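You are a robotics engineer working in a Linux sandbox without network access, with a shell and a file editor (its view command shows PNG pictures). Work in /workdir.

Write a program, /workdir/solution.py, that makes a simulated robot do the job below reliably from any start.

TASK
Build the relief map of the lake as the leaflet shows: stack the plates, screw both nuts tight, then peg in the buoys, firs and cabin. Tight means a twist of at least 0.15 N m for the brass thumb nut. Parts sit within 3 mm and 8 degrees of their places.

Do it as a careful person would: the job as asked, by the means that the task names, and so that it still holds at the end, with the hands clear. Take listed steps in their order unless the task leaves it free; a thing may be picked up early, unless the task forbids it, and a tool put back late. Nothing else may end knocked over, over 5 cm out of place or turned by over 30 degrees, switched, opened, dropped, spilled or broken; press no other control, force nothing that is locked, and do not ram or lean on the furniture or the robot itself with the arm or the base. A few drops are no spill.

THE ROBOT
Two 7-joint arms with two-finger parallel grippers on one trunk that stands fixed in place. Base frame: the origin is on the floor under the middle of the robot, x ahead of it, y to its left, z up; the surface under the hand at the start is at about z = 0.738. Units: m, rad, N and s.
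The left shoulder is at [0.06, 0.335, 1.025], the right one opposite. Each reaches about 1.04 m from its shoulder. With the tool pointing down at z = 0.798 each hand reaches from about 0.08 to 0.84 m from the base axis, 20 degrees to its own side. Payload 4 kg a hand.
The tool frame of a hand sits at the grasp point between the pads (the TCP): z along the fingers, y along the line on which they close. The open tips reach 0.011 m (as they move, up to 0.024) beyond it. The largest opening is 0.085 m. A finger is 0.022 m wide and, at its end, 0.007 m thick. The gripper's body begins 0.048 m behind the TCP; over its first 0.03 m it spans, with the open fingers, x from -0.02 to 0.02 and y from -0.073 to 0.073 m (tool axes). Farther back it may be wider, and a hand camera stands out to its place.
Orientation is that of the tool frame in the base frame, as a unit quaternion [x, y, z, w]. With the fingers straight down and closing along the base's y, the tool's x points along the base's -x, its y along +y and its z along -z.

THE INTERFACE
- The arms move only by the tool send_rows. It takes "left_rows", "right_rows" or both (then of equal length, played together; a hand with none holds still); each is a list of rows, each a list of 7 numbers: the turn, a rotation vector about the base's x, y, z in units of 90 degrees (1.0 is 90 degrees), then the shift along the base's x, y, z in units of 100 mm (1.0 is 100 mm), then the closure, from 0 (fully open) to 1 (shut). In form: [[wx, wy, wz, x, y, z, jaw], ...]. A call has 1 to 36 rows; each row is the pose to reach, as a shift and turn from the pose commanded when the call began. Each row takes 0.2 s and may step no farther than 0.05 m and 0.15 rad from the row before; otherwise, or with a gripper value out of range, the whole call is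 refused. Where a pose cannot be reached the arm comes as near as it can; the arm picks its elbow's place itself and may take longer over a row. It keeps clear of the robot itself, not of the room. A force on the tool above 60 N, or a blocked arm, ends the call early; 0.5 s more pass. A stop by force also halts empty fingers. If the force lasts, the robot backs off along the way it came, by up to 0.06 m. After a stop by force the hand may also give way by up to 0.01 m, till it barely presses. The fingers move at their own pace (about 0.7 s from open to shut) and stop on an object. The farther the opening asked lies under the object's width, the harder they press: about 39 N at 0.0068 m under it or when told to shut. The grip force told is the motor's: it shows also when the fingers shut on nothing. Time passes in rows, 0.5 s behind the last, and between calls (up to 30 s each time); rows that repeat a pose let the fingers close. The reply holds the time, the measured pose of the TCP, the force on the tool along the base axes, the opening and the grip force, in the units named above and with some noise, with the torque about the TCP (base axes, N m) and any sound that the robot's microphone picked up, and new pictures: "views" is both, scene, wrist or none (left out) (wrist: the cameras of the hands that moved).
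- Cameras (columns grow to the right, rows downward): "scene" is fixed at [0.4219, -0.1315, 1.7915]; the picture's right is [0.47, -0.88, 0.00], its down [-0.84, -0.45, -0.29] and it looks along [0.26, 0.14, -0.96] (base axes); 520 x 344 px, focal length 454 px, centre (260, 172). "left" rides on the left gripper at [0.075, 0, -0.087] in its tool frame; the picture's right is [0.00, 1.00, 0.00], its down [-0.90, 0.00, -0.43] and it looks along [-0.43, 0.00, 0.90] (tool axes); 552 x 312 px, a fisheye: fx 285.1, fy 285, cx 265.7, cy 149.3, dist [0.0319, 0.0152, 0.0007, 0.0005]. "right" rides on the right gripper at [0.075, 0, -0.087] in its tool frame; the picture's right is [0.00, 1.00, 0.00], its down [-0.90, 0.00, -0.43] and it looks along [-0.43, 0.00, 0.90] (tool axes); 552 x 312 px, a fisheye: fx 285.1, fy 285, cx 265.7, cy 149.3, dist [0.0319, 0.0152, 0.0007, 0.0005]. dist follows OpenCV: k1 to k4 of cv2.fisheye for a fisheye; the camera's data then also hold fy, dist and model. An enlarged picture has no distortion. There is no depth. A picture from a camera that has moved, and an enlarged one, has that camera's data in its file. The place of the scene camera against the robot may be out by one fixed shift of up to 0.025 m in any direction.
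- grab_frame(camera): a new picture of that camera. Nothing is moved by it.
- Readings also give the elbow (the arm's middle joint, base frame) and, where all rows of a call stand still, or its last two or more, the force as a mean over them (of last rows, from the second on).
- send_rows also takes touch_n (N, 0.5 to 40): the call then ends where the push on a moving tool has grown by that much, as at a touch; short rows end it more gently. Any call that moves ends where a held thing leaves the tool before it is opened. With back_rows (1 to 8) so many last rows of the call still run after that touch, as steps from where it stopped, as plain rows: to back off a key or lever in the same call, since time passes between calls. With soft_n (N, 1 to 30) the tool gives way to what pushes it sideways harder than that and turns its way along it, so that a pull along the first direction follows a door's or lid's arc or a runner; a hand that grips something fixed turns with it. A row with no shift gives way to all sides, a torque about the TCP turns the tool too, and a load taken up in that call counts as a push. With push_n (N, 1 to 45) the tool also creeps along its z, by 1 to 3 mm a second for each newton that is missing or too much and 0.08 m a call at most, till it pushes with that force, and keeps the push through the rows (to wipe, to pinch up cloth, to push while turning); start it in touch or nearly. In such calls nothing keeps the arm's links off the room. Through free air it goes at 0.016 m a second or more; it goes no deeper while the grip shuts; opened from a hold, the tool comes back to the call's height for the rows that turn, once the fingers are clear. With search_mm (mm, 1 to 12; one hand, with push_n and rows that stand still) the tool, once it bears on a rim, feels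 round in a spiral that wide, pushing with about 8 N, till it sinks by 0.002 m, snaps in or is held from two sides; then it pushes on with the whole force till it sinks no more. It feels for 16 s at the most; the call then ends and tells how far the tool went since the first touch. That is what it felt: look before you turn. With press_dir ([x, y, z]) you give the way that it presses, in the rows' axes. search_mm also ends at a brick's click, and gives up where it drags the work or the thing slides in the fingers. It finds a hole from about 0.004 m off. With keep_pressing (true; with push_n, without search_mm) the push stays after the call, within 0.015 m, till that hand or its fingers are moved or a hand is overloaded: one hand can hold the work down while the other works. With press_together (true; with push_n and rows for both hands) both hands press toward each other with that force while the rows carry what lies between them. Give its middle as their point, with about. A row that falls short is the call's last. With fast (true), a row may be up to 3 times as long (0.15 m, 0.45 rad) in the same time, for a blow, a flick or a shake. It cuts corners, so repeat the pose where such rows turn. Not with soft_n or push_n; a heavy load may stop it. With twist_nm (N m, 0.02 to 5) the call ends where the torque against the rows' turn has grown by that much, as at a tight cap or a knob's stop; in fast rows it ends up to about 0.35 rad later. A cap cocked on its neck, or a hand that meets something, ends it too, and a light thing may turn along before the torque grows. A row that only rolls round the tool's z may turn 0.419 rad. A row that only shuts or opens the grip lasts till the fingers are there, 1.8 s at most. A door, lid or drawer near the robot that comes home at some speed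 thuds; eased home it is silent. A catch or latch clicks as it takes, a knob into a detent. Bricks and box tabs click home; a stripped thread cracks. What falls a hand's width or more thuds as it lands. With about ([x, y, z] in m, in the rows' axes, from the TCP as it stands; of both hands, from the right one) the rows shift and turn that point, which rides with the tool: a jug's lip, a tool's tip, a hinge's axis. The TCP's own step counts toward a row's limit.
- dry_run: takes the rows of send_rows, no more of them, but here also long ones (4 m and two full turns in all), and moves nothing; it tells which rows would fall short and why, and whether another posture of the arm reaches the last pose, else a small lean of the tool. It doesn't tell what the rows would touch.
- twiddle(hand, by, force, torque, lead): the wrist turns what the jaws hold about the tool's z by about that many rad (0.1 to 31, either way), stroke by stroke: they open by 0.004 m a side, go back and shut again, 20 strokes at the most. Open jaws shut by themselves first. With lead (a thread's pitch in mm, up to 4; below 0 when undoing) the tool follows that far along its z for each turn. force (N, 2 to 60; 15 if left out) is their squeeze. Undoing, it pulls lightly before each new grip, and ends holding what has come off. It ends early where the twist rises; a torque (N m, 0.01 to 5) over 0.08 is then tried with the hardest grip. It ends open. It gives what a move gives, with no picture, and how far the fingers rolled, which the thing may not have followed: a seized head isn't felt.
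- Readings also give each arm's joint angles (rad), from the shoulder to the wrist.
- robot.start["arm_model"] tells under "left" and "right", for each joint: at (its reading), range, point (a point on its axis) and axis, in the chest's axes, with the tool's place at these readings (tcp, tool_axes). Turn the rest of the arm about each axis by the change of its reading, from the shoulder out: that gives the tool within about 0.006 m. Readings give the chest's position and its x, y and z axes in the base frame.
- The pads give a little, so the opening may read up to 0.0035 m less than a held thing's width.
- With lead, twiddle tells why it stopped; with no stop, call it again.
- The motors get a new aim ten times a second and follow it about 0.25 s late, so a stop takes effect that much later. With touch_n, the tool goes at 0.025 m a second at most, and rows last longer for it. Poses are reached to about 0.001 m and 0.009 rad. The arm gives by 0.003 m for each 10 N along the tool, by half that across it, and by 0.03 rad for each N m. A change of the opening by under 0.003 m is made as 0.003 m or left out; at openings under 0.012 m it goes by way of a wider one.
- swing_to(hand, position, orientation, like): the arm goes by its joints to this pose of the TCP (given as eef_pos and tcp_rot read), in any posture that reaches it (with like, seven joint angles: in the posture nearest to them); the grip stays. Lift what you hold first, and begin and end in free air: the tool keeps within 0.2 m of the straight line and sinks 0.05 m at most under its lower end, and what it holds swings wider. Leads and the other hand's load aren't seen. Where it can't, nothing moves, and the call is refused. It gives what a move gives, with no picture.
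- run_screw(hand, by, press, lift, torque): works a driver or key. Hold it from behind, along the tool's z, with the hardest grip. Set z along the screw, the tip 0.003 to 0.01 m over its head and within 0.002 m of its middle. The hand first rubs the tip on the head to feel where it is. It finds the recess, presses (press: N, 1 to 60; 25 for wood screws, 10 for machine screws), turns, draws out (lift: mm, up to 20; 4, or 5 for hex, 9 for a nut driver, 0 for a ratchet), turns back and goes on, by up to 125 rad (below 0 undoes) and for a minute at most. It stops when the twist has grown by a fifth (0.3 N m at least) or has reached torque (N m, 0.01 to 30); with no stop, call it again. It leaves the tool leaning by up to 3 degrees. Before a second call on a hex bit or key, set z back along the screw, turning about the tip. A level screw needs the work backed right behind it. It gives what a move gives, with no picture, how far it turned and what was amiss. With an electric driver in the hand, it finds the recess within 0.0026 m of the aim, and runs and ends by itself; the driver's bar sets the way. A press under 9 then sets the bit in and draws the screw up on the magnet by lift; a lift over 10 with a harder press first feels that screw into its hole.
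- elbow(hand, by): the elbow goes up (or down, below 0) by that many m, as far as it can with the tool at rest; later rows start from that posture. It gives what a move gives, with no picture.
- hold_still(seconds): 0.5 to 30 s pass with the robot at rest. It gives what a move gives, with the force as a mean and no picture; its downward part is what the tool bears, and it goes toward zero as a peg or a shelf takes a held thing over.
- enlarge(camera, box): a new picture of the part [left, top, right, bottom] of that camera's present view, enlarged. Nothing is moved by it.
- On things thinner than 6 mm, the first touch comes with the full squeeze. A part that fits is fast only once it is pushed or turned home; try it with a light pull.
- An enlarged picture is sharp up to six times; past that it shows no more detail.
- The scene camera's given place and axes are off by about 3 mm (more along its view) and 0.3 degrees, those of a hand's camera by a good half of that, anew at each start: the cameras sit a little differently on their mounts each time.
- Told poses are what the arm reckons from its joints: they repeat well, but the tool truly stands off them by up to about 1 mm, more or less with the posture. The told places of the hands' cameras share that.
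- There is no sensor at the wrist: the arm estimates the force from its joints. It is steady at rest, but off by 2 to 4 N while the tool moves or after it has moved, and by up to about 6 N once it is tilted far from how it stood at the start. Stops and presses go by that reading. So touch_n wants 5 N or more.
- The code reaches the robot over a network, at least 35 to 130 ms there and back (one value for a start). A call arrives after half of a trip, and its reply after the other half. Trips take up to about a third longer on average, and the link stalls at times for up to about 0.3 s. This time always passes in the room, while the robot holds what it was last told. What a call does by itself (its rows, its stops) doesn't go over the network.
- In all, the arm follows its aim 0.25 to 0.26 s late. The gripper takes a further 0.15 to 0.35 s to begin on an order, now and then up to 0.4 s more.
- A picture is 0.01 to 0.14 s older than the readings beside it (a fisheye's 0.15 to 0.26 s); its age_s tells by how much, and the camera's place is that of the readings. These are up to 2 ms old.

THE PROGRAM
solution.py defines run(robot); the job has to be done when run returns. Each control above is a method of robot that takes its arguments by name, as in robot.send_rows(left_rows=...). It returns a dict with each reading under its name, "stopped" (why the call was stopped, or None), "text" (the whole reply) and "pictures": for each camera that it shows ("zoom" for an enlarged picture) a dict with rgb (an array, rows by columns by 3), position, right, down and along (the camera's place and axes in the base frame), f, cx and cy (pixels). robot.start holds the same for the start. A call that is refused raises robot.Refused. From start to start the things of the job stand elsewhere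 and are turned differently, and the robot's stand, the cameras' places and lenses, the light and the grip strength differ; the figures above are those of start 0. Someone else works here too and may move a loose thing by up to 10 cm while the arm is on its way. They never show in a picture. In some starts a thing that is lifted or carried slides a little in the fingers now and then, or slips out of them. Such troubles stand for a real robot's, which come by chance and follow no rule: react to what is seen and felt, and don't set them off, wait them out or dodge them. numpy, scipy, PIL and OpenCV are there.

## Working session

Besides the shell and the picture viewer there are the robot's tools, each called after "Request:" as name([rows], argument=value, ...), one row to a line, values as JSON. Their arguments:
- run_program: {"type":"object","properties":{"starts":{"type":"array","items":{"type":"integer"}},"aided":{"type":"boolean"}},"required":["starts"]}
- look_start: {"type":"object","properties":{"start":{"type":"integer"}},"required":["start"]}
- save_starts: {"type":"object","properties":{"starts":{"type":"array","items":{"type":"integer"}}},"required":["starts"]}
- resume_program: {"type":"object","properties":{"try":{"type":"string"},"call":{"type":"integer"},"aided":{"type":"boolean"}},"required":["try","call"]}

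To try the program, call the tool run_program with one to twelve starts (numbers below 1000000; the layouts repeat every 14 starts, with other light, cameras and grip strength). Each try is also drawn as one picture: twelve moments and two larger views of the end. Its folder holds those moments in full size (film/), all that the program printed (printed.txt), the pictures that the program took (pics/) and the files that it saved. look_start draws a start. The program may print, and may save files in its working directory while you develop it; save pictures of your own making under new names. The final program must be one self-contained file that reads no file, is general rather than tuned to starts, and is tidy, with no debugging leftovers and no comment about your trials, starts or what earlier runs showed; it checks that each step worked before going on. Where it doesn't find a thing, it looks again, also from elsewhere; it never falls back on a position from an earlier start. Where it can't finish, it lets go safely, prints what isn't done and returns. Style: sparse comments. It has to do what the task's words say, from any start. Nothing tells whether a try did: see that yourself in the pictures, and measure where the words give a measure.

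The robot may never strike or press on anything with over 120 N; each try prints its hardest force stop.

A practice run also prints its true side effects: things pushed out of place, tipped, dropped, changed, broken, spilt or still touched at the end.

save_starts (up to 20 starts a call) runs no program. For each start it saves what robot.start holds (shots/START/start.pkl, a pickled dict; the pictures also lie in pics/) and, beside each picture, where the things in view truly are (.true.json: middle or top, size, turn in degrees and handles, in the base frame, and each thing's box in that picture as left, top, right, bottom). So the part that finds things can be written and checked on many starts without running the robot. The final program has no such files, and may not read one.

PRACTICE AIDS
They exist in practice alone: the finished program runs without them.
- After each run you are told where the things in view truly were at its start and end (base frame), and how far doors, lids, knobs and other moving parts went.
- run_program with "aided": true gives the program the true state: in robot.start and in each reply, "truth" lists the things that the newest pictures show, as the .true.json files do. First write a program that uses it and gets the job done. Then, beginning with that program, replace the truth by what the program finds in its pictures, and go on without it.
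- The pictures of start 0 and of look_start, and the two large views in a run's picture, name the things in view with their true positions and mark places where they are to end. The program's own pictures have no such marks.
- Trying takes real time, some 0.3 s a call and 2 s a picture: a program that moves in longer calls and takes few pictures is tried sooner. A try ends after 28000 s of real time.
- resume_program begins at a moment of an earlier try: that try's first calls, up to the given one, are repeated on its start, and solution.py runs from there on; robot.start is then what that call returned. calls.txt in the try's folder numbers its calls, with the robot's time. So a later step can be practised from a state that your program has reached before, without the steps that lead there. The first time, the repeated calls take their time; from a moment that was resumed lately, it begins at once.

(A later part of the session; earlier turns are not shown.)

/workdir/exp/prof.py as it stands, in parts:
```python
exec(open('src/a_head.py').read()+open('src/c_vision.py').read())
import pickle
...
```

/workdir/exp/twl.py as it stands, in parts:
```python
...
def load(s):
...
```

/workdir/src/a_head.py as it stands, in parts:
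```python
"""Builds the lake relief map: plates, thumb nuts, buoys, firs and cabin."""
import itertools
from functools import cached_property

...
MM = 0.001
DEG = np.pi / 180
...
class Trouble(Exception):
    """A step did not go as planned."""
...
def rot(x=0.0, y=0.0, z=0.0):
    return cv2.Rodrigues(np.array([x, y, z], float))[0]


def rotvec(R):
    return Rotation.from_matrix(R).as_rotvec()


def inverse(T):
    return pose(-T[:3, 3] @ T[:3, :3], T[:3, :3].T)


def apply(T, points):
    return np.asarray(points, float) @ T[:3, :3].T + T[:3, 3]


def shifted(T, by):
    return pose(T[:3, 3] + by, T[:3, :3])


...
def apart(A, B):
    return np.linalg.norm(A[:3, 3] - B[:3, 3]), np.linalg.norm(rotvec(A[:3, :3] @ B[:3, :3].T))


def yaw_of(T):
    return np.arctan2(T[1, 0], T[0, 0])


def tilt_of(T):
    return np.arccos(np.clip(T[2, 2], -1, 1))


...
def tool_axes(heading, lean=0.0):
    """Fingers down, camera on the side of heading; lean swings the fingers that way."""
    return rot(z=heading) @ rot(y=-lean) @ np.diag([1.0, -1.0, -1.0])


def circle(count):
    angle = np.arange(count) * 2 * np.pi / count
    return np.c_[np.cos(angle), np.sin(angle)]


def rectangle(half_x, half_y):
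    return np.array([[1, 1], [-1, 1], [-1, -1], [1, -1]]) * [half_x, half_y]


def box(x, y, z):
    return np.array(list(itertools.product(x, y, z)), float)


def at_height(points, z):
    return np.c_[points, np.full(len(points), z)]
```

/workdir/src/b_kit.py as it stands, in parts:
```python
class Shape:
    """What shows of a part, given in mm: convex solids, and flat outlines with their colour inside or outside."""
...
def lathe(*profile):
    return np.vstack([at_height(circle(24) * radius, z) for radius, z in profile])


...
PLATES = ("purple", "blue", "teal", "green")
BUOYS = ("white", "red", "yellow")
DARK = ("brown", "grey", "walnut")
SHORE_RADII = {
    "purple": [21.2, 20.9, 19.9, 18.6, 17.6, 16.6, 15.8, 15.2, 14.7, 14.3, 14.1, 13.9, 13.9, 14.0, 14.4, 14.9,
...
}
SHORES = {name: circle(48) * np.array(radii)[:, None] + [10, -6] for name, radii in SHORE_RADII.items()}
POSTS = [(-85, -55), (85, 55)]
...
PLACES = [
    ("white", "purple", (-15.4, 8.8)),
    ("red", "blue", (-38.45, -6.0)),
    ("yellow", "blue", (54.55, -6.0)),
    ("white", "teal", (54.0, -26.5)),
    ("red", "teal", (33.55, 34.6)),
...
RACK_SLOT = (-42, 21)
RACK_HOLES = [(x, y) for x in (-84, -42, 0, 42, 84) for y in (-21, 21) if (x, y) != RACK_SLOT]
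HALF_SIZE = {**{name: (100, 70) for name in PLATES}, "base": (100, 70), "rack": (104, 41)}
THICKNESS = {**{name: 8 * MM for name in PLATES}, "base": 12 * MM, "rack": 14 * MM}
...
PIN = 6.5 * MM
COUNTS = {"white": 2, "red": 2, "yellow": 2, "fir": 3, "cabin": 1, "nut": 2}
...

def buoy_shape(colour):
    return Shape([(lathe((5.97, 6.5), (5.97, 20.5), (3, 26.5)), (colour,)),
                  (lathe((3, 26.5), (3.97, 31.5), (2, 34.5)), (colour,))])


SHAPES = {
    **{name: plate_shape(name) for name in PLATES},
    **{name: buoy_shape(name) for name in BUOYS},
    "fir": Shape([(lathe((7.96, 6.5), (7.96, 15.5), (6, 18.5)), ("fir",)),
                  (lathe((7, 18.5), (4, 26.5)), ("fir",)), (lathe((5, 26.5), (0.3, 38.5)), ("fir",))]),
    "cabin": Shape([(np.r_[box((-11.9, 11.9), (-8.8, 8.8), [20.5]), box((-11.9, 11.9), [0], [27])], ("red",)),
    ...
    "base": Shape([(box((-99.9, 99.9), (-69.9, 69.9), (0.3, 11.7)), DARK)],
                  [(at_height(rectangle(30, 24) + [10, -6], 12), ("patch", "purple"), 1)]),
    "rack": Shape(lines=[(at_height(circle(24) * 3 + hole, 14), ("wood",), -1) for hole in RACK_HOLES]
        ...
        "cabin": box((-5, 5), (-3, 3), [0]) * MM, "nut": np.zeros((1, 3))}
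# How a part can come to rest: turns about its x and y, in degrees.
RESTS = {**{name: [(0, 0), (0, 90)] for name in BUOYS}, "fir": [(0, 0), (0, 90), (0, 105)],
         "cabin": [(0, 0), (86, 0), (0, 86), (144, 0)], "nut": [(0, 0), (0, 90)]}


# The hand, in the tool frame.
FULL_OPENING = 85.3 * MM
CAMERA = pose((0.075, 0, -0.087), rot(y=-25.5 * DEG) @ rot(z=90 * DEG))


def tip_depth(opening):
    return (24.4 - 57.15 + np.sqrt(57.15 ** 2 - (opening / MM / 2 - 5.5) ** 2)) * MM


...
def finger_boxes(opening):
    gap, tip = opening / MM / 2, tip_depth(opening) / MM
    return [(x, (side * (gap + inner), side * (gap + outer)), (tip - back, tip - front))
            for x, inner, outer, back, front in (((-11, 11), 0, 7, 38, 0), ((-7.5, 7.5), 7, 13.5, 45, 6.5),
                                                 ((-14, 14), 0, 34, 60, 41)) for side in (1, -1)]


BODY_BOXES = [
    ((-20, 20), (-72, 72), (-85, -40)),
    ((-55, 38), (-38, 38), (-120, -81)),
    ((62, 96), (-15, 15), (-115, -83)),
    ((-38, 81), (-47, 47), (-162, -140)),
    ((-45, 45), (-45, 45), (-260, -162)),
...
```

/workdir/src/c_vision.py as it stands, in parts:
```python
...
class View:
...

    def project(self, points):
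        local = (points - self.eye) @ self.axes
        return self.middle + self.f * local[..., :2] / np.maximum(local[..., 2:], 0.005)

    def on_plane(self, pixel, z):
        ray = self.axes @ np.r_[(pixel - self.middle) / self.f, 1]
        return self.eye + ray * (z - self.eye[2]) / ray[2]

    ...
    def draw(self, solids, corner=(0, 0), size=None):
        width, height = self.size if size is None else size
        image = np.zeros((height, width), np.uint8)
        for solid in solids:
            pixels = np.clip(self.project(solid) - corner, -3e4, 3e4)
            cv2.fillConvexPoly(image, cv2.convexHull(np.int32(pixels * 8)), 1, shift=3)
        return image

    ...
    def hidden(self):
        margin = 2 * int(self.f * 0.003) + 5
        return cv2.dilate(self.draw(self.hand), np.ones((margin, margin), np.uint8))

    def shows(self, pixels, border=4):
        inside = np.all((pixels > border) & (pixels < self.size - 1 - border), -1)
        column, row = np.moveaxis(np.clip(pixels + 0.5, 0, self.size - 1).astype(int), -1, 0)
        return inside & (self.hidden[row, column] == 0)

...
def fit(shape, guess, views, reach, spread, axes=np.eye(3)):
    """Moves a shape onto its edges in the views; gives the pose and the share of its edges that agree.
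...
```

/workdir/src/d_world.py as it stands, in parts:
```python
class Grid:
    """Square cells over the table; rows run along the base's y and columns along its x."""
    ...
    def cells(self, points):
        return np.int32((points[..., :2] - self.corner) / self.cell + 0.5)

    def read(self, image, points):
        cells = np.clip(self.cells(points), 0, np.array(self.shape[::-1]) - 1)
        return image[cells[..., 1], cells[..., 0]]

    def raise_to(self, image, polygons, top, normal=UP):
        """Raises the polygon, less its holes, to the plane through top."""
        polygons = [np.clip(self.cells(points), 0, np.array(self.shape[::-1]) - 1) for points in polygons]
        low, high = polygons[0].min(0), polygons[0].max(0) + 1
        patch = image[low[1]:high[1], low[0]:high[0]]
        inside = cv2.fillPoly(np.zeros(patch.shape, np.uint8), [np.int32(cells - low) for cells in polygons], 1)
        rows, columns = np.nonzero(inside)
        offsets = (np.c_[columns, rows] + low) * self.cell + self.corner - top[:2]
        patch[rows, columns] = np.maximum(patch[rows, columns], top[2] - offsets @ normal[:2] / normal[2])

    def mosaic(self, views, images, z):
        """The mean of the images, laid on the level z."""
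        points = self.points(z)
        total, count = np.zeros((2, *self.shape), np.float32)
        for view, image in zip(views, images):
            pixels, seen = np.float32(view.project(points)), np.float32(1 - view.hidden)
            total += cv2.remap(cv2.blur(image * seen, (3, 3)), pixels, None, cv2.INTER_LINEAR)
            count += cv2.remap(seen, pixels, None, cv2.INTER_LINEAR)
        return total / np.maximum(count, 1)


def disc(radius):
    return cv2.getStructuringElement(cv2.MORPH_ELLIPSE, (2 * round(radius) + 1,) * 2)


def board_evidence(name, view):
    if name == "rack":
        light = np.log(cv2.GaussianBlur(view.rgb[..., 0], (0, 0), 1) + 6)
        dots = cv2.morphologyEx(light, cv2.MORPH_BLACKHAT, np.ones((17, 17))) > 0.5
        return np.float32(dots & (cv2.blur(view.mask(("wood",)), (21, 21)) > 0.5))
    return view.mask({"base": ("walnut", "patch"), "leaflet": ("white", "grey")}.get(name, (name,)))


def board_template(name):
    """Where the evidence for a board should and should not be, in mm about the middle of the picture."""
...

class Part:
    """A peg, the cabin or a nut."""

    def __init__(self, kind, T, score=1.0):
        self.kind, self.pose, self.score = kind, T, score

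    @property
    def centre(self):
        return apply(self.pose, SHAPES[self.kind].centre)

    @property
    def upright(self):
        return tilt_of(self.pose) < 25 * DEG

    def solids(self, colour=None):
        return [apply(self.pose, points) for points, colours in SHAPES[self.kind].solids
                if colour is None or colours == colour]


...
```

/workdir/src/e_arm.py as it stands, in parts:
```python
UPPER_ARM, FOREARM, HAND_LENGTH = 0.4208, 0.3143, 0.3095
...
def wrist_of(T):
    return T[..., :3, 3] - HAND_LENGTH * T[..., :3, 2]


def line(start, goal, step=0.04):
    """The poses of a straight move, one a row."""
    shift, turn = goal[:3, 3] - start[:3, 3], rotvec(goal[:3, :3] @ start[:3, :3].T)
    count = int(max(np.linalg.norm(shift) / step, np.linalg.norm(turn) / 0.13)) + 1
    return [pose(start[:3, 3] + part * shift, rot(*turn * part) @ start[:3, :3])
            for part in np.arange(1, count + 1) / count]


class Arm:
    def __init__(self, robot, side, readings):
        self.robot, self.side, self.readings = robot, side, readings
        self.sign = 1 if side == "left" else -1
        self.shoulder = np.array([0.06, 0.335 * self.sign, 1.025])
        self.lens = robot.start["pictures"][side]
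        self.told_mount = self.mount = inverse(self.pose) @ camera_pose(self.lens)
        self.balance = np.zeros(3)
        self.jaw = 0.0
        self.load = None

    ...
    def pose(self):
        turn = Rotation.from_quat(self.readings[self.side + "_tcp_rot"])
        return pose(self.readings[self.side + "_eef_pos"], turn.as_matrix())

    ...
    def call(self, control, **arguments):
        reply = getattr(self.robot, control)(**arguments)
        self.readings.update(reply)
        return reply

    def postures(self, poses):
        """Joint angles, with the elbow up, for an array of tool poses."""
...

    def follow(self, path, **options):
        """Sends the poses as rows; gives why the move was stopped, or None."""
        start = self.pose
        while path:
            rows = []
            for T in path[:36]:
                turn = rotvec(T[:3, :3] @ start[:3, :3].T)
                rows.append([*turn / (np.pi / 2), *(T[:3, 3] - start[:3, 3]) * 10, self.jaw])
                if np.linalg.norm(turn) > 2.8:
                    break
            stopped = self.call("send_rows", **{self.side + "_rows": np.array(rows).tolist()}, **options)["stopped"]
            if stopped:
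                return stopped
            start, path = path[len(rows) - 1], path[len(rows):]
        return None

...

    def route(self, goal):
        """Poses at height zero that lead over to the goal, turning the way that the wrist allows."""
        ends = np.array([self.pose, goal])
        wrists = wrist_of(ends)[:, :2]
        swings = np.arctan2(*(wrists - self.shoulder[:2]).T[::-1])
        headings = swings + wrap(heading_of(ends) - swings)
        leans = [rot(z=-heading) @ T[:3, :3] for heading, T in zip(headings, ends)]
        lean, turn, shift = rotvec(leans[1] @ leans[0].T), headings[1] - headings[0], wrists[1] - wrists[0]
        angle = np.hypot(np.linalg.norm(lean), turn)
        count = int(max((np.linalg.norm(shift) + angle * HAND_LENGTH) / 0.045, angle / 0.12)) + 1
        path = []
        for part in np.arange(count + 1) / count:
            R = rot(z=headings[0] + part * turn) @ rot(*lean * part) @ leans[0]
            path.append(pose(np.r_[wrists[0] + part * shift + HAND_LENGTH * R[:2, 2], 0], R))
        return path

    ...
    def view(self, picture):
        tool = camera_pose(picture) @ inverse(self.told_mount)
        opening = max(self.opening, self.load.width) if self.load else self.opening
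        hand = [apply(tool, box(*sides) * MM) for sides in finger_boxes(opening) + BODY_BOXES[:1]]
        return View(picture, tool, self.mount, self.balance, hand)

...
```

View /workdir/tmp/m.png

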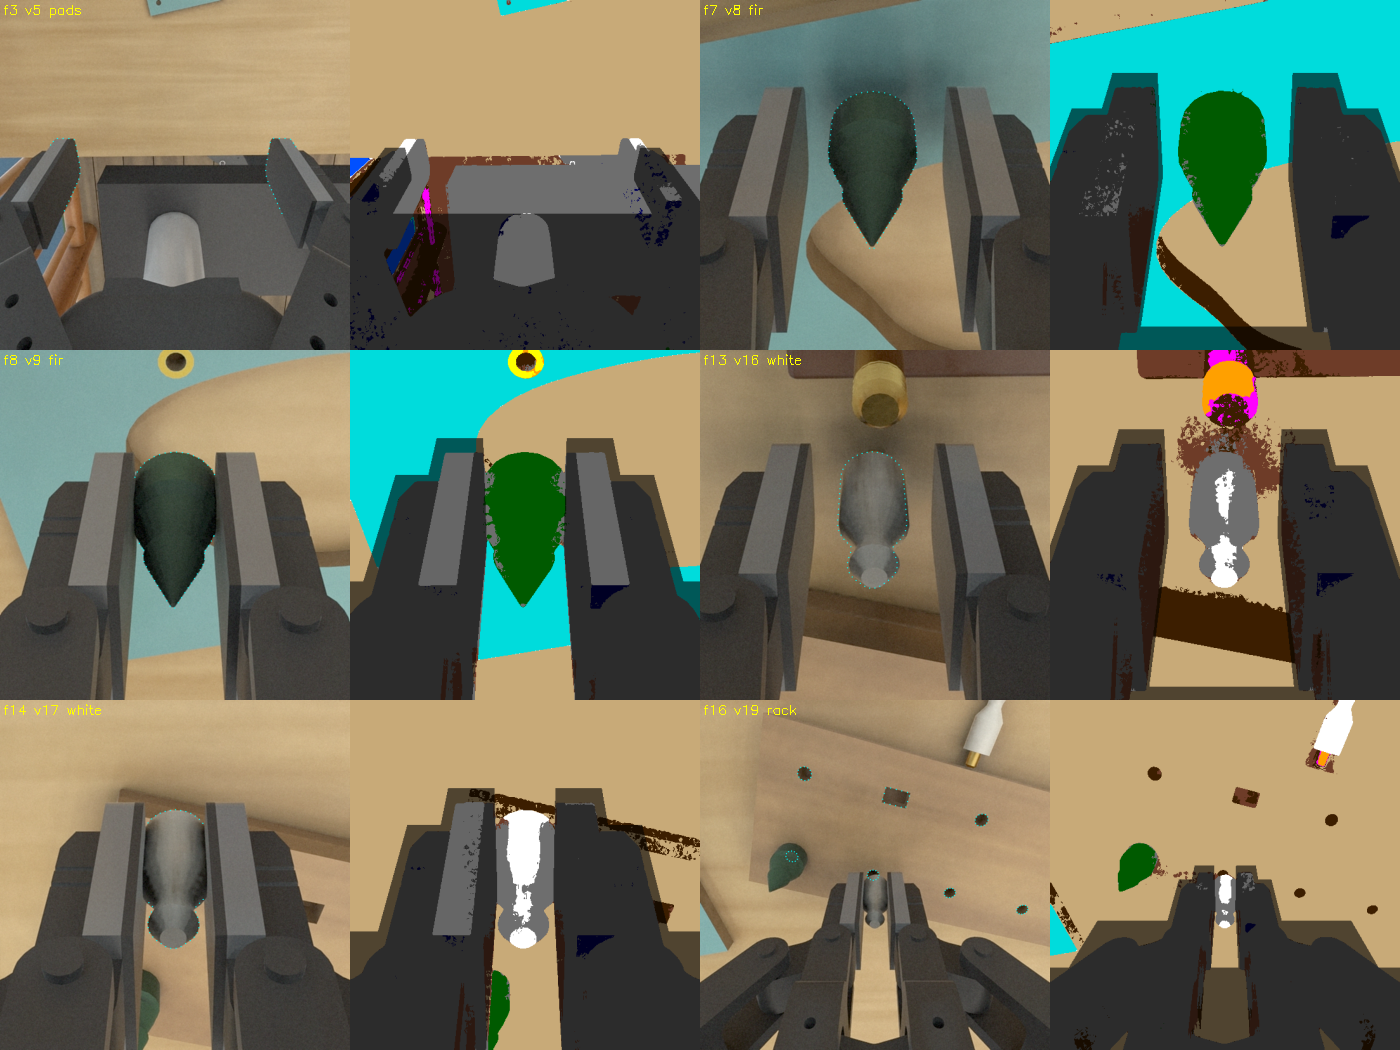

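```bash
cd /workdir && python3 - <<'E'
import re
p='src/b_kit.py'; s=open(p).read()
s=s.replace('''def buoy_shape(colour):
    return Shape([(lathe((5.97, 6.5), (5.97, 20.5), (3, 26.5)), (colour,)),
                  (lathe((3, 26.5), (3.97, 31.5), (2, 34.5)), (colour,))])
''','''def buoy_shape(name):
    colours = ("white", "grey") if name == "white" else (name,)
    return Shape([(lathe((5.97, 6.5), (5.97, 20.5), (3, 26.5)), colours),
                  (lathe((3, 26.5), (3.97, 31.5), (2, 34.5)), colours)])


def plate_bulk(name):
    rays = circle(48)
    edge = LAKE + rays * np.min((np.array([100, 70]) - np.sign(rays) * LAKE) / (abs(rays) + 1e-9), 1, keepdims=True)
    for corner in rectangle(100, 70):
        edge[np.argmin(np.linalg.norm(edge - corner, axis=1))] = corner
    wedges = [np.r_[SHORES[name][[i - 1, i]], edge[[i - 1, i]]] for i in range(48)]
    return [np.r_[at_height(wedge, 0), at_height(wedge, 8)] * MM for wedge in wedges]
''')
s=s.replace('''SHORES = {name: circle(48) * np.array(radii)[:, None] + [10, -6] for''','''LAKE = np.array([10, -6])
SHORES = {name: circle(48) * np.array(radii)[:, None] + LAKE for''').replace("rectangle(30, 24) + [10, -6]","rectangle(30, 24) + LAKE")
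s=s.replace('''BUOYS = ("white", "red", "yellow")
''','''BUOYS = ("white", "red", "yellow")
PEGS = BUOYS + ("fir",)
''')
a=s.index('FEET ='); b=s.index('# How a part can')
s=s[:a]+'''# The room that a thing takes, as convex solids.
BULK = {
    **{name: plate_bulk(name) for name in PLATES},
    **{name: [points for points, _ in SHAPES[name].solids] + [lathe((1.7, 0), (2.5, 0.8), (2.5, 6.5)) * MM]
       for name in PEGS},
    "cabin": [points for points, _ in SHAPES["cabin"].solids] + [box((-5, 5), (-3, 3), (0, 6.5)) * MM],
    "nut": [SHAPES["nut"].points],
    "base": [box((-100, 100), (-70, 70), (0, 12)) * MM] + [(lathe((3, 12), (3, 52)) + [*post, 0]) * MM for post in POSTS],
    "rack": [box((-104, 104), (-41, 41), (0, 14)) * MM],
    "leaflet": [box((-212, 212), (z * 0.577, 290), (z, z + 10)) * MM for z in range(0, 260, 10)],
}
'''+s[b:]
s=s.replace('"nut": [(0, 0), (0, 90)]}','"nut": [(0, 0), (0, 90)]}\n# Where a part may be gripped: between which heights, and its widths by its turn in the hand.\nGRIP_BANDS = {**{name: (6.5, 20.5, {0: 12}) for name in BUOYS}, "fir": (6.5, 15.5, {0: 16}),\n              "cabin": (6.5, 20.5, {0: 16, 90: 22}), "nut": (0, 11, {0: 21})}')
s=s.replace('CAMERA = pose((0.075, 0, -0.087), rot(y=-25.5 * DEG) @ rot(z=90 * DEG))\n','')
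open(p,'w').write(s)

p='src/c_vision.py'; s=open(p).read()
s=s.replace('''    def project(self, points):''','''    def behind(self, solids):
        view = copy.copy(self)
        view.hidden = self.hidden | cv2.dilate(self.draw(solids), np.ones((7, 7), np.uint8))
        view.labels = self.labels
        return view

    def project(self, points):''')
open(p,'w').write(s)
p='src/a_head.py'; s=open(p).read()
s=s.replace('import itertools\nfrom functools import cached_property','import copy\nimport itertools\nfrom dataclasses import dataclass\nfrom functools import cache, cached_property')
s=s.replace('''def shifted(T, by):''','''def apply_each(poses, points):
    return points @ poses[:, :3, :3].transpose(0, 2, 1) + poses[:, None, :3, 3]


def shifted(T, by):''')
s=s.replace('''def yaw_of(T):''','''def close_to(A, B, distance, angle):
    shift, turn = apart(A, B)
    return shift < distance and turn < angle


def between(A, B, share):
    turn = rotvec(B[:3, :3] @ A[:3, :3].T)
    return pose(A[:3, 3] + share * (B[:3, 3] - A[:3, 3]), rot(*turn * share) @ A[:3, :3])


def yaw_of(T):''')
open(p,'w').write(s)

p='src/e_arm.py'; s=open(p).read()
a=s.index('def line('); b=s.index('class Arm')
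s=s[:a]+'''def eased(steps):
    """Shares of a way that is so many full steps long, with a soft start and end."""
    rising = np.arange(1, int(steps) + 5)
    pace = np.minimum(np.minimum(rising, rising[::-1]), 4)
    return np.cumsum(pace) / pace.sum()


def line(start, goal, step=0.04):
    shift, turn = apart(start, goal)
    return [between(start, goal, share) for share in eased(max(shift / step, turn / 0.13))]


'''+s[b:]
s=s.replace('''        self.jaw = 0.0
''','''        self.aim, self.jaw = self.pose, 0.0
''')
a=s.index('    def follow('); b=s.index('    def route(')
s=s[:a]+'''    def strain(self, poses):
        """How awkward each tool pose is; infinite where it is out of reach."""
        swing, _, _, bend, twist, flex, roll = self.postures(poses).T
        within = ((bend > 0.5) & (bend < 2.42) & (abs(flex) < 1.93) & (abs(roll) < 2.7) & (abs(swing) < 1.1)
                  & (self.sign * wrist_of(poses)[:, 1] > -0.2) & (self.sign * poses[:, 1, 3] > -0.22))
        straight_wrist = np.maximum(0.35 - abs(flex), 0) * (1 + 2 * abs(twist))
        return np.where(within, 2 * np.maximum(0.75 - bend, 0) + 0.08 * roll ** 2 + straight_wrist, np.inf)

    def follow(self, path, **options):
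        """Sends the poses as rows; gives why the move was stopped, or None."""
        while path:
            rows = []
            for T in path[:36]:
                turn = rotvec(T[:3, :3] @ self.aim[:3, :3].T)
                rows.append([*turn / (np.pi / 2), *(T[:3, 3] - self.aim[:3, 3]) * 10, self.jaw])
                if np.linalg.norm(turn) > 2.9:
                    break
            stopped = self.call("send_rows", **{self.side + "_rows": np.array(rows).tolist()}, **options)["stopped"]
            if stopped:
                self.aim = self.pose
                return stopped
            self.aim, path = path[len(rows) - 1], path[len(rows):]
        return None

    def glide(self, path, **options):
        """A move through free air, which has to end at its last pose."""
        stopped = self.follow(path + path[-1:], **options)
        if stopped or not close_to(self.pose, self.aim, 3 * MM, 1.5 * DEG):
            self.aim = self.pose
            raise Trouble(f"the {self.side} hand did not arrive: {stopped or 'out of reach'}")
        # The readings scatter round the commanded pose.
        self.aim = between(self.aim, self.pose, 0.2)

    def move(self, goal, step=0.04, **options):
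        self.glide(line(self.aim, goal, step), **options)

    def press(self, goal, step, force):
        """A slow move that may end at a touch; gives how far above the goal it ended."""
        self.follow(line(self.aim, goal, step), touch_n=force)
        return self.pose[2, 3] - goal[2, 3]

    def swing(self, goal):
        stopped = self.call("swing_to", hand=self.side, position=goal[:3, 3].tolist(),
                            orientation=Rotation.from_matrix(goal[:3, :3]).as_quat().tolist(),
                            like=self.postures(goal[None])[0].tolist())["stopped"]
        self.aim = self.pose
        if stopped:
            raise Trouble(f"the {self.side} arm was stopped: {stopped}")

    def set_opening(self, opening, wait=True):
        self.jaw = max(1 - opening / FULL_OPENING, 0.0)
        if wait:
            self.follow([self.aim] * 2)

'''+s[b:]
s=s.replace("ends = np.array([self.pose, goal])","ends = np.array([self.aim, goal])")
s=s.replace('''        count = int(max((np.linalg.norm(shift) + angle * HAND_LENGTH) / 0.045, angle / 0.12)) + 1
        path = []
        for part in np.arange(count + 1) / count:
            R = rot(z=headings[0] + part * turn) @ rot(*lean * part) @ leans[0]
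            path.append(pose(np.r_[wrists[0] + part * shift + HAND_LENGTH * R[:2, 2], 0], R))''','''        path = []
        for share in eased(max((np.linalg.norm(shift) + angle * HAND_LENGTH) / 0.04, angle / 0.12)):
            R = rot(z=headings[0] + share * turn) @ rot(*lean * share) @ leans[0]
            path.append(pose(np.r_[wrists[0] + share * shift + HAND_LENGTH * R[:2, 2], 0], R))''')
s=s.replace('''        opening = max(self.opening, self.load.width) if self.load else self.opening
        hand = [apply(tool, box(*sides) * MM) for sides in finger_boxes(opening) + BODY_BOXES[:1]]''','''        hand = [apply(tool, box(*sides) * MM) for sides in finger_boxes(self.opening) + BODY_BOXES[:1]]''')
open(p,'w').write(s)

p='src/d_world.py'; s=open(p).read()
a=s.index('    def raise_to('); b=s.index('    def mosaic(')
s=s[:a]+'''    def cover(self, image, solid):
        """Raises the cells under a convex solid to its top."""
        cells = self.cells(solid)
        low, high = cells.min(0), cells.max(0) + 1
        patch = image[low[1]:high[1], low[0]:high[0]]
        inside = cv2.fillConvexPoly(np.zeros(patch.shape, np.uint8), cv2.convexHull(cells - low), 1) > 0
        patch[inside] = np.maximum(patch[inside], solid[:, 2].max())

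'''+s[b:]
s=s.replace('''        return np.int32((points[..., :2] - self.corner) / self.cell + 0.5)

    def read(self, image, points):
        cells = np.clip(self.cells(points), 0, np.array(self.shape[::-1]) - 1)
''','''        return np.int32(np.clip((points[..., :2] - self.corner) / self.cell + 0.5, 0, np.array(self.shape[::-1]) - 1))

    def read(self, image, points):
        cells = self.cells(points)
''')
s=s[:s.index('class Part')]+'''class Thing:
    def __init__(self, kind, T):
        self.kind, self.pose = kind, T
        self.score = 0.0

    @property
    def centre(self):
        return apply(self.pose, SHAPES[self.kind].centre)

    @property
    def upright(self):
        return tilt_of(self.pose) < 25 * DEG

    @property
    def bulk(self):
        return [apply(self.pose, points) for points in BULK[self.kind]]

    def painted(self, colour):
        return [apply(self.pose, points) for points, colours in SHAPES[self.kind].solids if colours == colour]


def bulk_of(things):
    return [solid for thing in things for solid in thing.bulk]


def colour_of(kind):
    return SHAPES[kind].solids[0][1]


def resting(kind, R, xy, level):
    """The pose of a thing turned by R that rests on the level with its middle over xy."""
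    lowest = (np.vstack(BULK[kind]) @ R[2]).min()
    return pose(np.r_[xy[:2] - (R @ SHAPES[kind].centre)[:2], level - lowest], R)


def overlap(part, views, masks):
    """Intersection over union between a part's expected picture and the pixels of its colour near it."""
    common = either = 0.0
    for view, mask in zip(views, masks):
        pixel, scale = view.project(part.centre), view.scale(part.centre)
        if view.shows(pixel):
            low, high = np.int32(np.clip(pixel + np.c_[[-0.026, 0.026]] * scale, 0, view.size))
            window = np.s_[low[1]:high[1], low[0]:high[0]]
            drawn = view.draw(part.painted(colour_of(part.kind)), low, high - low) & (1 - view.hidden[window])
            seen = mask[window] & cv2.dilate(drawn, np.ones((int(0.008 * scale) | 1,) * 2, np.uint8))
            common += np.count_nonzero(drawn & seen) / scale ** 2
            either += np.count_nonzero(drawn | seen) / scale ** 2
    return common / max(either, 1e-9)


class World:
    """Where things are believed to be."""

    grid = Grid(1 * MM)

    def __init__(self, table):
        self.table = table
        self.boards = {}
        self.stack = ["base"]
        self.loose = []
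        self.fitted = {}
        self.wood = None

    @property
    def parts(self):
        return self.loose + list(self.fitted.values())

    @property
    def top(self):
        return self.boards[self.stack[-1]]

    def search_board(self, name, views):
        """Finds a board anywhere in the views; gives its pose or None."""
        grid = Grid(2 * MM if name == "rack" else 4 * MM)
        level = self.table + sum(THICKNESS[lower] for lower in self.stack[:-1]) * (name in self.stack)
        evidence = grid.mosaic(views, [board_evidence(name, view) for view in views], level + THICKNESS.get(name, 0))
        template, shrink = board_template(name), MM / grid.cell
        half = len(template) // 2
        side = 2 * round(half * shrink) + 1
        guesses = []
        for degrees in range(-130, -50, 2) if name == "leaflet" else range(0, 360 if name in PLATES else 180, 3):
            warp = cv2.getRotationMatrix2D((half, half), -degrees, shrink)
            warp[:, 2] += side // 2 - half
            scores = cv2.filter2D(evidence, -1, cv2.warpAffine(template, warp, (side, side)))
            _, score, _, cell = cv2.minMaxLoc(scores)
            guesses.append((score, cell, degrees))
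        _, cell, degrees = max(guesses)
        place = np.r_[grid.corner + np.array(cell) * grid.cell, level]
        near = [view for view in views if view.shows(view.project(place), -120)]
        lift, tilt = (0.02, 10 * DEG) if name in PLATES else (0.001, 0.1 * DEG)
        spread = [0.02, 0.02, lift, tilt, tilt, 10 * DEG]
        fits = [fit(SHAPES[name], pose(place, rot(z=(degrees + flip) * DEG)), near,
                    4 * MM if name == "rack" else 12 * MM, spread) for flip in ((0,) if name == "leaflet" else (0, 180))]
        T, quality = max(fits, key=lambda result: result[1])
        return T if quality > (0.15 if name in ("leaflet", "rack") else 0.4) else None

    def set_board(self, name, T):
        """Notes a new pose; what is stacked with the board or pegged into it goes along."""
        board = self.boards.setdefault(name, Thing(name, T))
        change = T @ inverse(board.pose)
        stack = [self.boards[other] for other in self.stack if other in self.boards] + list(self.fitted.values())
        for thing in stack if name in self.stack else [board]:
            thing.pose = change @ thing.pose

    def fit_board(self, board, views, reach, spread, load=()):
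        """Fits the edges of a board that nothing above it hides."""
        higher = self.stack[self.stack.index(board.kind) + 1:] if board.kind in self.stack else []
        covers = bulk_of(self.parts + [self.boards[name] for name in higher])
        views = [view.behind(covers + [apply(view.tool, solid) for solid in load]) for view in views]
        return fit(SHAPES[board.kind], board.pose, views, reach, spread)

    def refine_board(self, board, views, load=()):
        stacked = board.kind in self.stack
        top = self.top if stacked else board
        tilt = 0.1 * DEG if stacked or board.kind == "rack" else 3 * DEG
        T, quality = self.fit_board(top, views, 4 * MM, [3 * MM] * 3 + [tilt, tilt, 2 * DEG], load)
        if quality < 0.5:
            raise Trouble(f"the {top.kind} board is not where it was")
        self.set_board(top.kind, T)
        if board is not top:
            board.pose, _ = self.fit_board(board, views, 2 * MM, [MM, MM, 0.02 * MM, 1e-4, 1e-4, 0.3 * DEG], load)

    def refine_part(self, part, views):
        found = [other for other in self.detect(colour_of(part.kind), views)
                 if other.kind == part.kind and np.linalg.norm(other.centre - part.centre) < 0.02]
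        if not found:
            raise Trouble(f"the {part.kind} part is not where it was")
        T = min(found, key=lambda other: np.linalg.norm(other.centre - part.centre)).pose
        tilt = 0.05 * DEG if tilt_of(T) < 25 * DEG else 3 * DEG
        part.pose, _ = fit(SHAPES[part.kind], T, views, 2.5 * MM, [3 * MM] * 3 + [tilt, tilt, 3 * DEG])

    def levels(self, point, radius=0.0):
        """The heights on which something could stand at the point and round it."""
        points = point + at_height(np.r_[[[0, 0]], circle(8) * radius], 0)
        heights = np.full(len(points), self.table)
        for name, board in self.boards.items():
            if name == "leaflet":
                continue
            local = apply(inverse(board.pose), points)[:, :2] / MM
            on = np.all(abs(local) < HALF_SIZE[name], 1)
            top = np.full(len(points), apply(board.pose, np.r_[local[0] * MM, THICKNESS[name]])[2])
            holes = [place for _, plate, place in PLACES if plate == name]
            for hole in RACK_HOLES + [RACK_SLOT] if name == "rack" else holes + POSTS:
                top[0] -= PIN * (np.linalg.norm(local[0] - hole) < 2 + radius / MM)
            if name in PLATES:
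                on &= [cv2.pointPolygonTest(np.float32(SHORES[name]), tuple(xy), False) < 0 for xy in local]
            heights = np.where(on, np.maximum(heights, top), heights)
        return heights

    def explain(self, kinds, pixel, view, views, masks):
        """The part that best explains a spot of colour in one view."""
        top = self.levels(view.on_plane(pixel, self.table + 0.035), 0.02).max()
        heights = [self.levels(view.on_plane(pixel, z + 0.015), 0.008) for z in (self.table, top)]
        choices = []
        for kind in kinds:
            for level, (about_x, about_y) in itertools.product(np.unique(np.round(heights, 3)), RESTS[kind]):
                turns = range(0, 360, 15) if about_x or about_y else range(0, 180, 15) if kind == "cabin" else [0]
                parts = []
                for degrees in turns:
                    R = rot(z=degrees * DEG) @ rot(about_x * DEG, about_y * DEG)
                    part = Thing(kind, resting(kind, R, view.on_plane(pixel, level + 0.012), level))
                    corner = np.int32(pixel - 0.04 * view.scale(part.centre))
                    drawn = cv2.moments(view.draw(part.painted(colour_of(kind)), corner, 2 * np.int32(pixel - corner)))
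                    middle = corner + np.array([drawn["m10"], drawn["m01"]]) / max(drawn["m00"], 1)
                    part.pose[:3, 3] += view.on_plane(pixel, part.centre[2]) - view.on_plane(middle, part.centre[2])
                    if abs(self.levels(part.centre, 0.004) - level).min() > 0.002:
                        break
                    parts.append(part)
                parts.sort(key=lambda part: -overlap(part, [view], [masks[views.index(view)]]))
                choices += parts[:2]
        choices.sort(key=lambda part: -overlap(part, views, masks) - 0.1 * part.upright)
        for part in choices[:4]:
            part.pose, _ = fit(SHAPES[part.kind], part.pose, views, 2.5 * MM,
                               [0.002, 0.002, 0.0005, 0.1 * DEG, 0.1 * DEG, 8 * DEG])
            part.score = overlap(part, views, masks) - 0.05 * (not part.upright)
        return max(choices[:4], key=lambda part: part.score, default=None)

    def detect(self, colour, views):
        """All loose parts of a colour that the views show."""
        kinds = [kind for kind in COUNTS if colour_of(kind) == colour]
        known = [solid for part in self.fitted.values() for solid in part.painted(colour)]
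        if "leaflet" in self.boards:
            known.append(apply(self.boards["leaflet"].pose, SHAPES["leaflet"].points))
        scales = [view.scale(view.on_plane(view.size / 2, self.table)) for view in views]
        masks = [np.uint8(view.mask(colour)) & (1 - view.hidden) & (1 - cv2.dilate(view.draw(known), disc(0.003 * scale)))
                 for view, scale in zip(views, scales)]
        unexplained = [mask.copy() for mask in masks]
        parts = []
        for _ in range(24):
            spots = []
            for index, (view, scale) in enumerate(zip(views, scales)):
                solid = cv2.morphologyEx(unexplained[index], cv2.MORPH_OPEN, disc(0.003 * scale))
                count, labels, stats, middles = cv2.connectedComponentsWithStats(solid)
                for label in range(1, count):
                    area = stats[label, cv2.CC_STAT_AREA] / (scale * MM) ** 2
                    if 50 < area < 1500:
                        whole = view.shows(middles[label] + circle(8) * 0.012 * scale).all()
                        spots.append((area + 1500 * whole, index, middles[label], labels == label))
            if not spots:
                break
            _, index, pixel, spot = max(spots, key=lambda item: item[0])
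            place = views[index].on_plane(pixel, self.table + 0.02)
            near = [i for i, view in enumerate(views) if i == index or view.shows(view.project(place), 15)]
            part = self.explain(kinds, pixel, views[index], [views[i] for i in near], [masks[i] for i in near])
            if part and part.score > 0.45 and all(np.linalg.norm(part.centre - other.centre) > 0.01 for other in parts):
                parts.append(part)
                for view, scale, mask in zip(views, scales, unexplained):
                    mask &= 1 - cv2.dilate(view.draw(part.bulk), disc(0.002 * scale))
            else:
                unexplained[index][spot] = 0
        return sorted(parts, key=lambda part: -part.score)

    def missing(self, kind):
        return COUNTS[kind] - sum(part.kind == kind for part in self.parts)

    def update(self, views):
        """Finds everything anew; gives the names of what was not found."""
        lost = []
        self.loose = []
        for name in [name for name in PLATES if name not in self.stack] + [self.stack[-1], "rack", "leaflet"]:
            T, quality = None, 0
            if name in self.boards:
                T, quality = self.fit_board(self.boards[name], views, 4 * MM, [3 * MM] * 3 + [1 * DEG] * 3)
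            if quality < 0.6:
                T = self.search_board(name, views)
            if T is None:
                lost.append(name)
                continue
            self.set_board(name, T)
            if len(self.stack) == 1 and name in PLATES:
                self.table = np.median([self.boards[plate].pose[2, 3] for plate in PLATES if plate in self.boards])
        for colour in dict.fromkeys(colour_of(kind) for kind in COUNTS if self.missing(kind)):
            for part in self.detect(colour, views):
                if self.missing(part.kind):
                    self.loose.append(part)
        self.wood = Grid(4 * MM).mosaic(views, [view.mask(("wood",)) for view in views], self.table)
        return lost + [kind for kind in COUNTS if self.missing(kind)]

    def heights(self, without=None):
        """The height of whatever is uppermost, cell by cell."""
        image = np.full(self.grid.shape, self.table, np.float32)
        for solid in bulk_of(thing for thing in self.parts + list(self.boards.values()) if thing is not without):
            self.grid.cover(image, solid)
        return image
'''
open(p,'w').write(s)
E
cat > src/f_plan.py <<'E'
SLACK = 8 * MM
RELEASE = 5 * MM


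@dataclass
class Grip:
    """A thing's pose in the tool frame, and its width between the fingers."""
    hold: np.ndarray
    width: float
    cost: float = 0.0
    thing: Thing = None


@dataclass
class Target:
    """Poses, in a board's frame, any of which will do; entry is the height there at which the thing meets its seat."""
    board: Thing
    poses: np.ndarray
    costs: np.ndarray = 0.0
    entry: float = None

    def in_world(self):
        return self.board.pose @ self.poses if self.board else self.poses


@dataclass
class Plan:
    cost: float
    arm: Arm
    grip: Grip
    source: np.ndarray
    target: Target
    choice: int


def twins(kind, T):
    """The poses in which a thing looks the same as at T."""
    step = 360 if kind in PLATES else 180 if kind == "cabin" else 15
    if step == 15 and tilt_of(T) > 3 * DEG:
        T = T @ pose(R=rot(z=np.arctan2(T[2, 1], T[2, 0])))
    return np.array([T @ pose(R=rot(z=degrees * DEG)) for degrees in range(0, 360, step)])


def lean_cost(degrees):
    return (degrees / 45) ** 2


def part_grips(kind):
    low, high, widths = GRIP_BANDS[kind]
    for (spin, width), angle in itertools.product(widths.items(), range(-180, 180, 5)):
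        R = tool_axes(0, angle * DEG).T @ rot(z=spin * DEG)
        tip = tip_depth(width * MM) / MM
        for x, inset in itertools.product((-8, -4, 0, 4, 8), range(-3, 7)):
            foot = np.array([x, 0, tip - inset]) - R[:, 2] * (low + high) / 2
            band = foot + np.outer(np.linspace(low, high, 60), R[:, 2])
            contact = (high - low) * np.mean((abs(band[:, 0]) < 10.5) & (band[:, 2] < tip))
            if contact > 3.8:
                yield Grip(pose(foot * MM, R), width * MM, (6 / contact) ** 2 + (x / 16) ** 2)


def plate_grips(name):
    """One finger in the lake and the other on the outer edge."""
    for quarter in range(4):
        side = rot(z=quarter * 90 * DEG)
        shore = SHORES[name] @ side[:2, :2]
        half = HALF_SIZE[name][1 - quarter % 2]
        near = shore[np.roll(shore, -1, 0)[:, 0] > shore[:, 0]]
        near = near[np.argsort(near[:, 0])]
        for along in np.arange(near[0, 0] + 13, near[-1, 0] - 11, 5):
            rims = half + np.interp([along - 11, along + 11], *near.T)
            width, slope = rims.max(), np.ptp(rims) / 22
            if width > 72 or slope > 0.13:
                continue
            tip = tip_depth(width * MM) / MM
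            pad = box(np.linspace(-11, 11, 23), [0], tip - np.arange(20))
            for heading, lean, lift in itertools.product((0, 180), range(-40, 50, 5), (1, 2)):
                R = tool_axes(heading * DEG, lean * DEG)
                points = pad @ R.T
                height = lift - points[:, 2].min()
                sunk = points[points[:, 2] + height < 8, 0]
                tool = pose(np.array([along - (sunk.min() + sunk.max()) / 2, width / 2 - half, height]) * MM, R)
                cost = 3 * slope + (along / 35) ** 2 + 0.3 * (quarter % 2) + lean_cost(lean) + 0.4 * lift
                yield Grip(inverse(pose(R=side) @ tool), width * MM, cost)


@cache
def grips_of(kind):
    grips = list(plate_grips(kind) if kind in PLATES else part_grips(kind))
    return grips, np.array([inverse(grip.hold) for grip in grips])


def undersides(boxes, spacing):
    """Points on those faces of the hand's boxes that can look down."""
    points = []
    for sides in boxes:
        x, y, z = (np.linspace(*ends, int(np.ptp(ends) / spacing) + 2) for ends in sides)
        points += [box(x, y, z[-1:]), box(sides[0], y, z[:-1])]
    return np.vstack(points) * MM


@cache
def hand_points(millimetres):
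    fingers = finger_boxes(millimetres * MM)
    return undersides(fingers[:4], 3.6), np.r_[undersides(fingers[4:] + BODY_BOXES[:4], 13), undersides(BODY_BOXES[4:], 30)]


class Planner:
    """Chooses grips and ways for one thing among all the others."""

    def __init__(self, world, arms, thing=None):
        self.world, self.arms, self.thing = world, arms, thing
        self.heights = world.heights(without=thing)

    @staticmethod
    def padded(heights):
        return [cv2.dilate(heights, kernel) + above * MM for kernel, above in
                ((np.ones((3, 3), np.uint8), 0.5), (disc(3), 0.9), (disc(5), 0.9), (disc(9), 5))]

    @cached_property
    def round_goal(self):
        return self.padded(self.heights)

    @cached_property
    def round_source(self):
        """Next to the thing, the height at which it was seen counts for more than that of its support."""
        heights = self.heights.copy()
        foot = np.vstack(self.thing.bulk)[:, 2].min()
        heights[abs(heights - foot) < 2.5 * MM] = foot
        if self.thing.kind in PLATES:
            for solid in self.thing.bulk:
                self.world.grid.cover(heights, solid)
        return self.padded(heights)

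    def crowding(self, maps, tools, openings):
        """A cost for how near each tool pose comes to other things; infinite where it touches."""
        hands = [hand_points(round(opening / MM)) for opening in openings]
        fingers, body = apply_each(tools, np.vstack([hand[0] for hand in hands])), apply_each(tools, hands[-1][1])
        hits = [(self.world.grid.read(image, points) > points[..., 2]).any(1)
                for image, points in zip(maps, (fingers, fingers, fingers, body))]
        return np.where(hits[0] | hits[3], np.inf, 0.8 * hits[1] + 0.3 * hits[2])

    @staticmethod
    def effort(arm, tools_on_thing, poses):
        """The cost of reaching the thing, for each grip and each of its poses."""
        upward = np.einsum("pi,gij->gpj", poses[:, 2, :3], tools_on_thing[:, :3, :3])
        lean = np.arctan2(upward[..., 0], -upward[..., 2]) / DEG
        grip, place = np.nonzero((abs(upward[..., 1]) < 0.25) & (lean > -51) & (lean < 62))
        costs = np.full(lean.shape, np.inf)
        if len(grip):
            costs[grip, place] = arm.strain(poses[place] @ tools_on_thing[grip]) + 0.5 * lean_cost(lean[grip, place] - 5)
        return costs

    def cheapest(self, maps, tools, costs, openings):
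        """The least of the costs once crowding is added, and its index."""
        best = (np.inf, None)
        order = np.argsort(costs)[:np.isfinite(costs).sum()]
        for begin in range(0, len(order), 12):
            batch = order[begin:begin + 12]
            if costs[batch[0]] >= best[0]:
                break
            totals = costs[batch] + self.crowding(maps, tools[batch], openings)
            if totals.min() < best[0]:
                best = (totals.min(), batch[np.argmin(totals)])
        return best

    def transfer(self, target, start=None, limit=np.inf):
        """The best way to bring the thing to the target in one go, or None."""
        grips, tools = grips_of(self.thing.kind)
        sources, goals = twins(self.thing.kind, self.thing.pose if start is None else start), target.in_world()
        maps = self.round_source if start is None else self.round_goal
        best = None
        for arm in self.arms:
            taking, placing = self.effort(arm, tools, sources), self.effort(arm, tools, goals) + target.costs
            bounds = taking.min(1) + placing.min(1) + [grip.cost for grip in grips]
            for index in np.argsort(bounds):
                if bounds[index] >= limit:
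                    break
                grip, tool = grips[index], tools[index]
                first, source = self.cheapest(maps, sources @ tool, taking[index], [grip.width + SLACK])
                if grip.cost + first + placing[index].min() >= limit:
                    continue
                second, goal = self.cheapest(self.round_goal, goals @ tool, placing[index],
                                             [grip.width, grip.width + RELEASE])
                if grip.cost + first + second < limit:
                    limit = grip.cost + first + second
                    best = Plan(limit, arm, grip, sources[source] @ tool, target, goal)
        return best

    def placing(self, arm, target):
        """Which of the target's poses suits the thing as it is held, or None."""
        tool, goals, width = inverse(arm.load.hold), target.in_world(), arm.load.width
        costs = self.effort(arm, tool[None], goals)[0] + target.costs
        return self.cheapest(self.round_goal, goals @ tool, costs, [width, width + RELEASE])[1]

    def free_poses(self, turns):
        """Poses in which the thing, turned in one of these ways, would lie on the bare table with room round it."""
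        world, kind = self.world, self.thing.kind
        table = np.uint8(cv2.resize(world.wood, world.grid.shape[::-1]) > 0.5) | (world.heights() > world.table + MM)
        table = cv2.morphologyEx(table | world.vacated, cv2.MORPH_CLOSE, np.ones((45, 45), np.uint8))
        room = cv2.distanceTransform(table & (self.heights < world.table + MM), cv2.DIST_L2, 3) * MM
        points = box(np.linspace(-0.1, 0.1, 15), np.linspace(-0.07, 0.07, 11), [0]) if kind in PLATES else SHAPES[kind].points
        poses = np.array([shifted(T, (x, y, 0)) for T in [resting(kind, R, np.zeros(2), world.table) for R in turns]
                          for x in np.arange(0.33, 0.8, 0.03) for y in np.arange(-0.39, 0.4, 0.03)])
        return poses[world.grid.read(room, apply_each(poses, points)).min(1) > (0.015 if kind in PLATES else 0.03)]

    def detour(self, target, stations, limit):
        """The first leg of the best way by one of the stations, or None."""
        best, found = None, 0
        for station in stations:
            second = self.transfer(target, station.in_world()[0], limit - 0.5)
            first = second and self.transfer(station, limit=limit - second.cost)
            if first:
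                best, limit = first, first.cost + second.cost
            found += best is not None
            if found > 15:
                break
        return best

    def safe_height(self, arm, path):
        """The height of the tool at which hand and load clear everything along a path."""
        heights = cv2.dilate(np.maximum(self.heights, self.world.table + 0.047), np.ones((31, 31), np.uint8))
        points = [*hand_points(round(arm.opening / MM)), *hand_points(round((1 - arm.jaw) * FULL_OPENING / MM))]
        if arm.load:
            bulk = [apply(arm.load.hold, solid) for solid in BULK[arm.load.thing.kind]]
            points += bulk + [solid.mean(0) for solid in bulk]
        points = apply_each(np.array(path), np.vstack(points))
        return (self.world.grid.read(heights, points) - points[..., 2]).max() + 0.015
E
```

```text
(no output)
```

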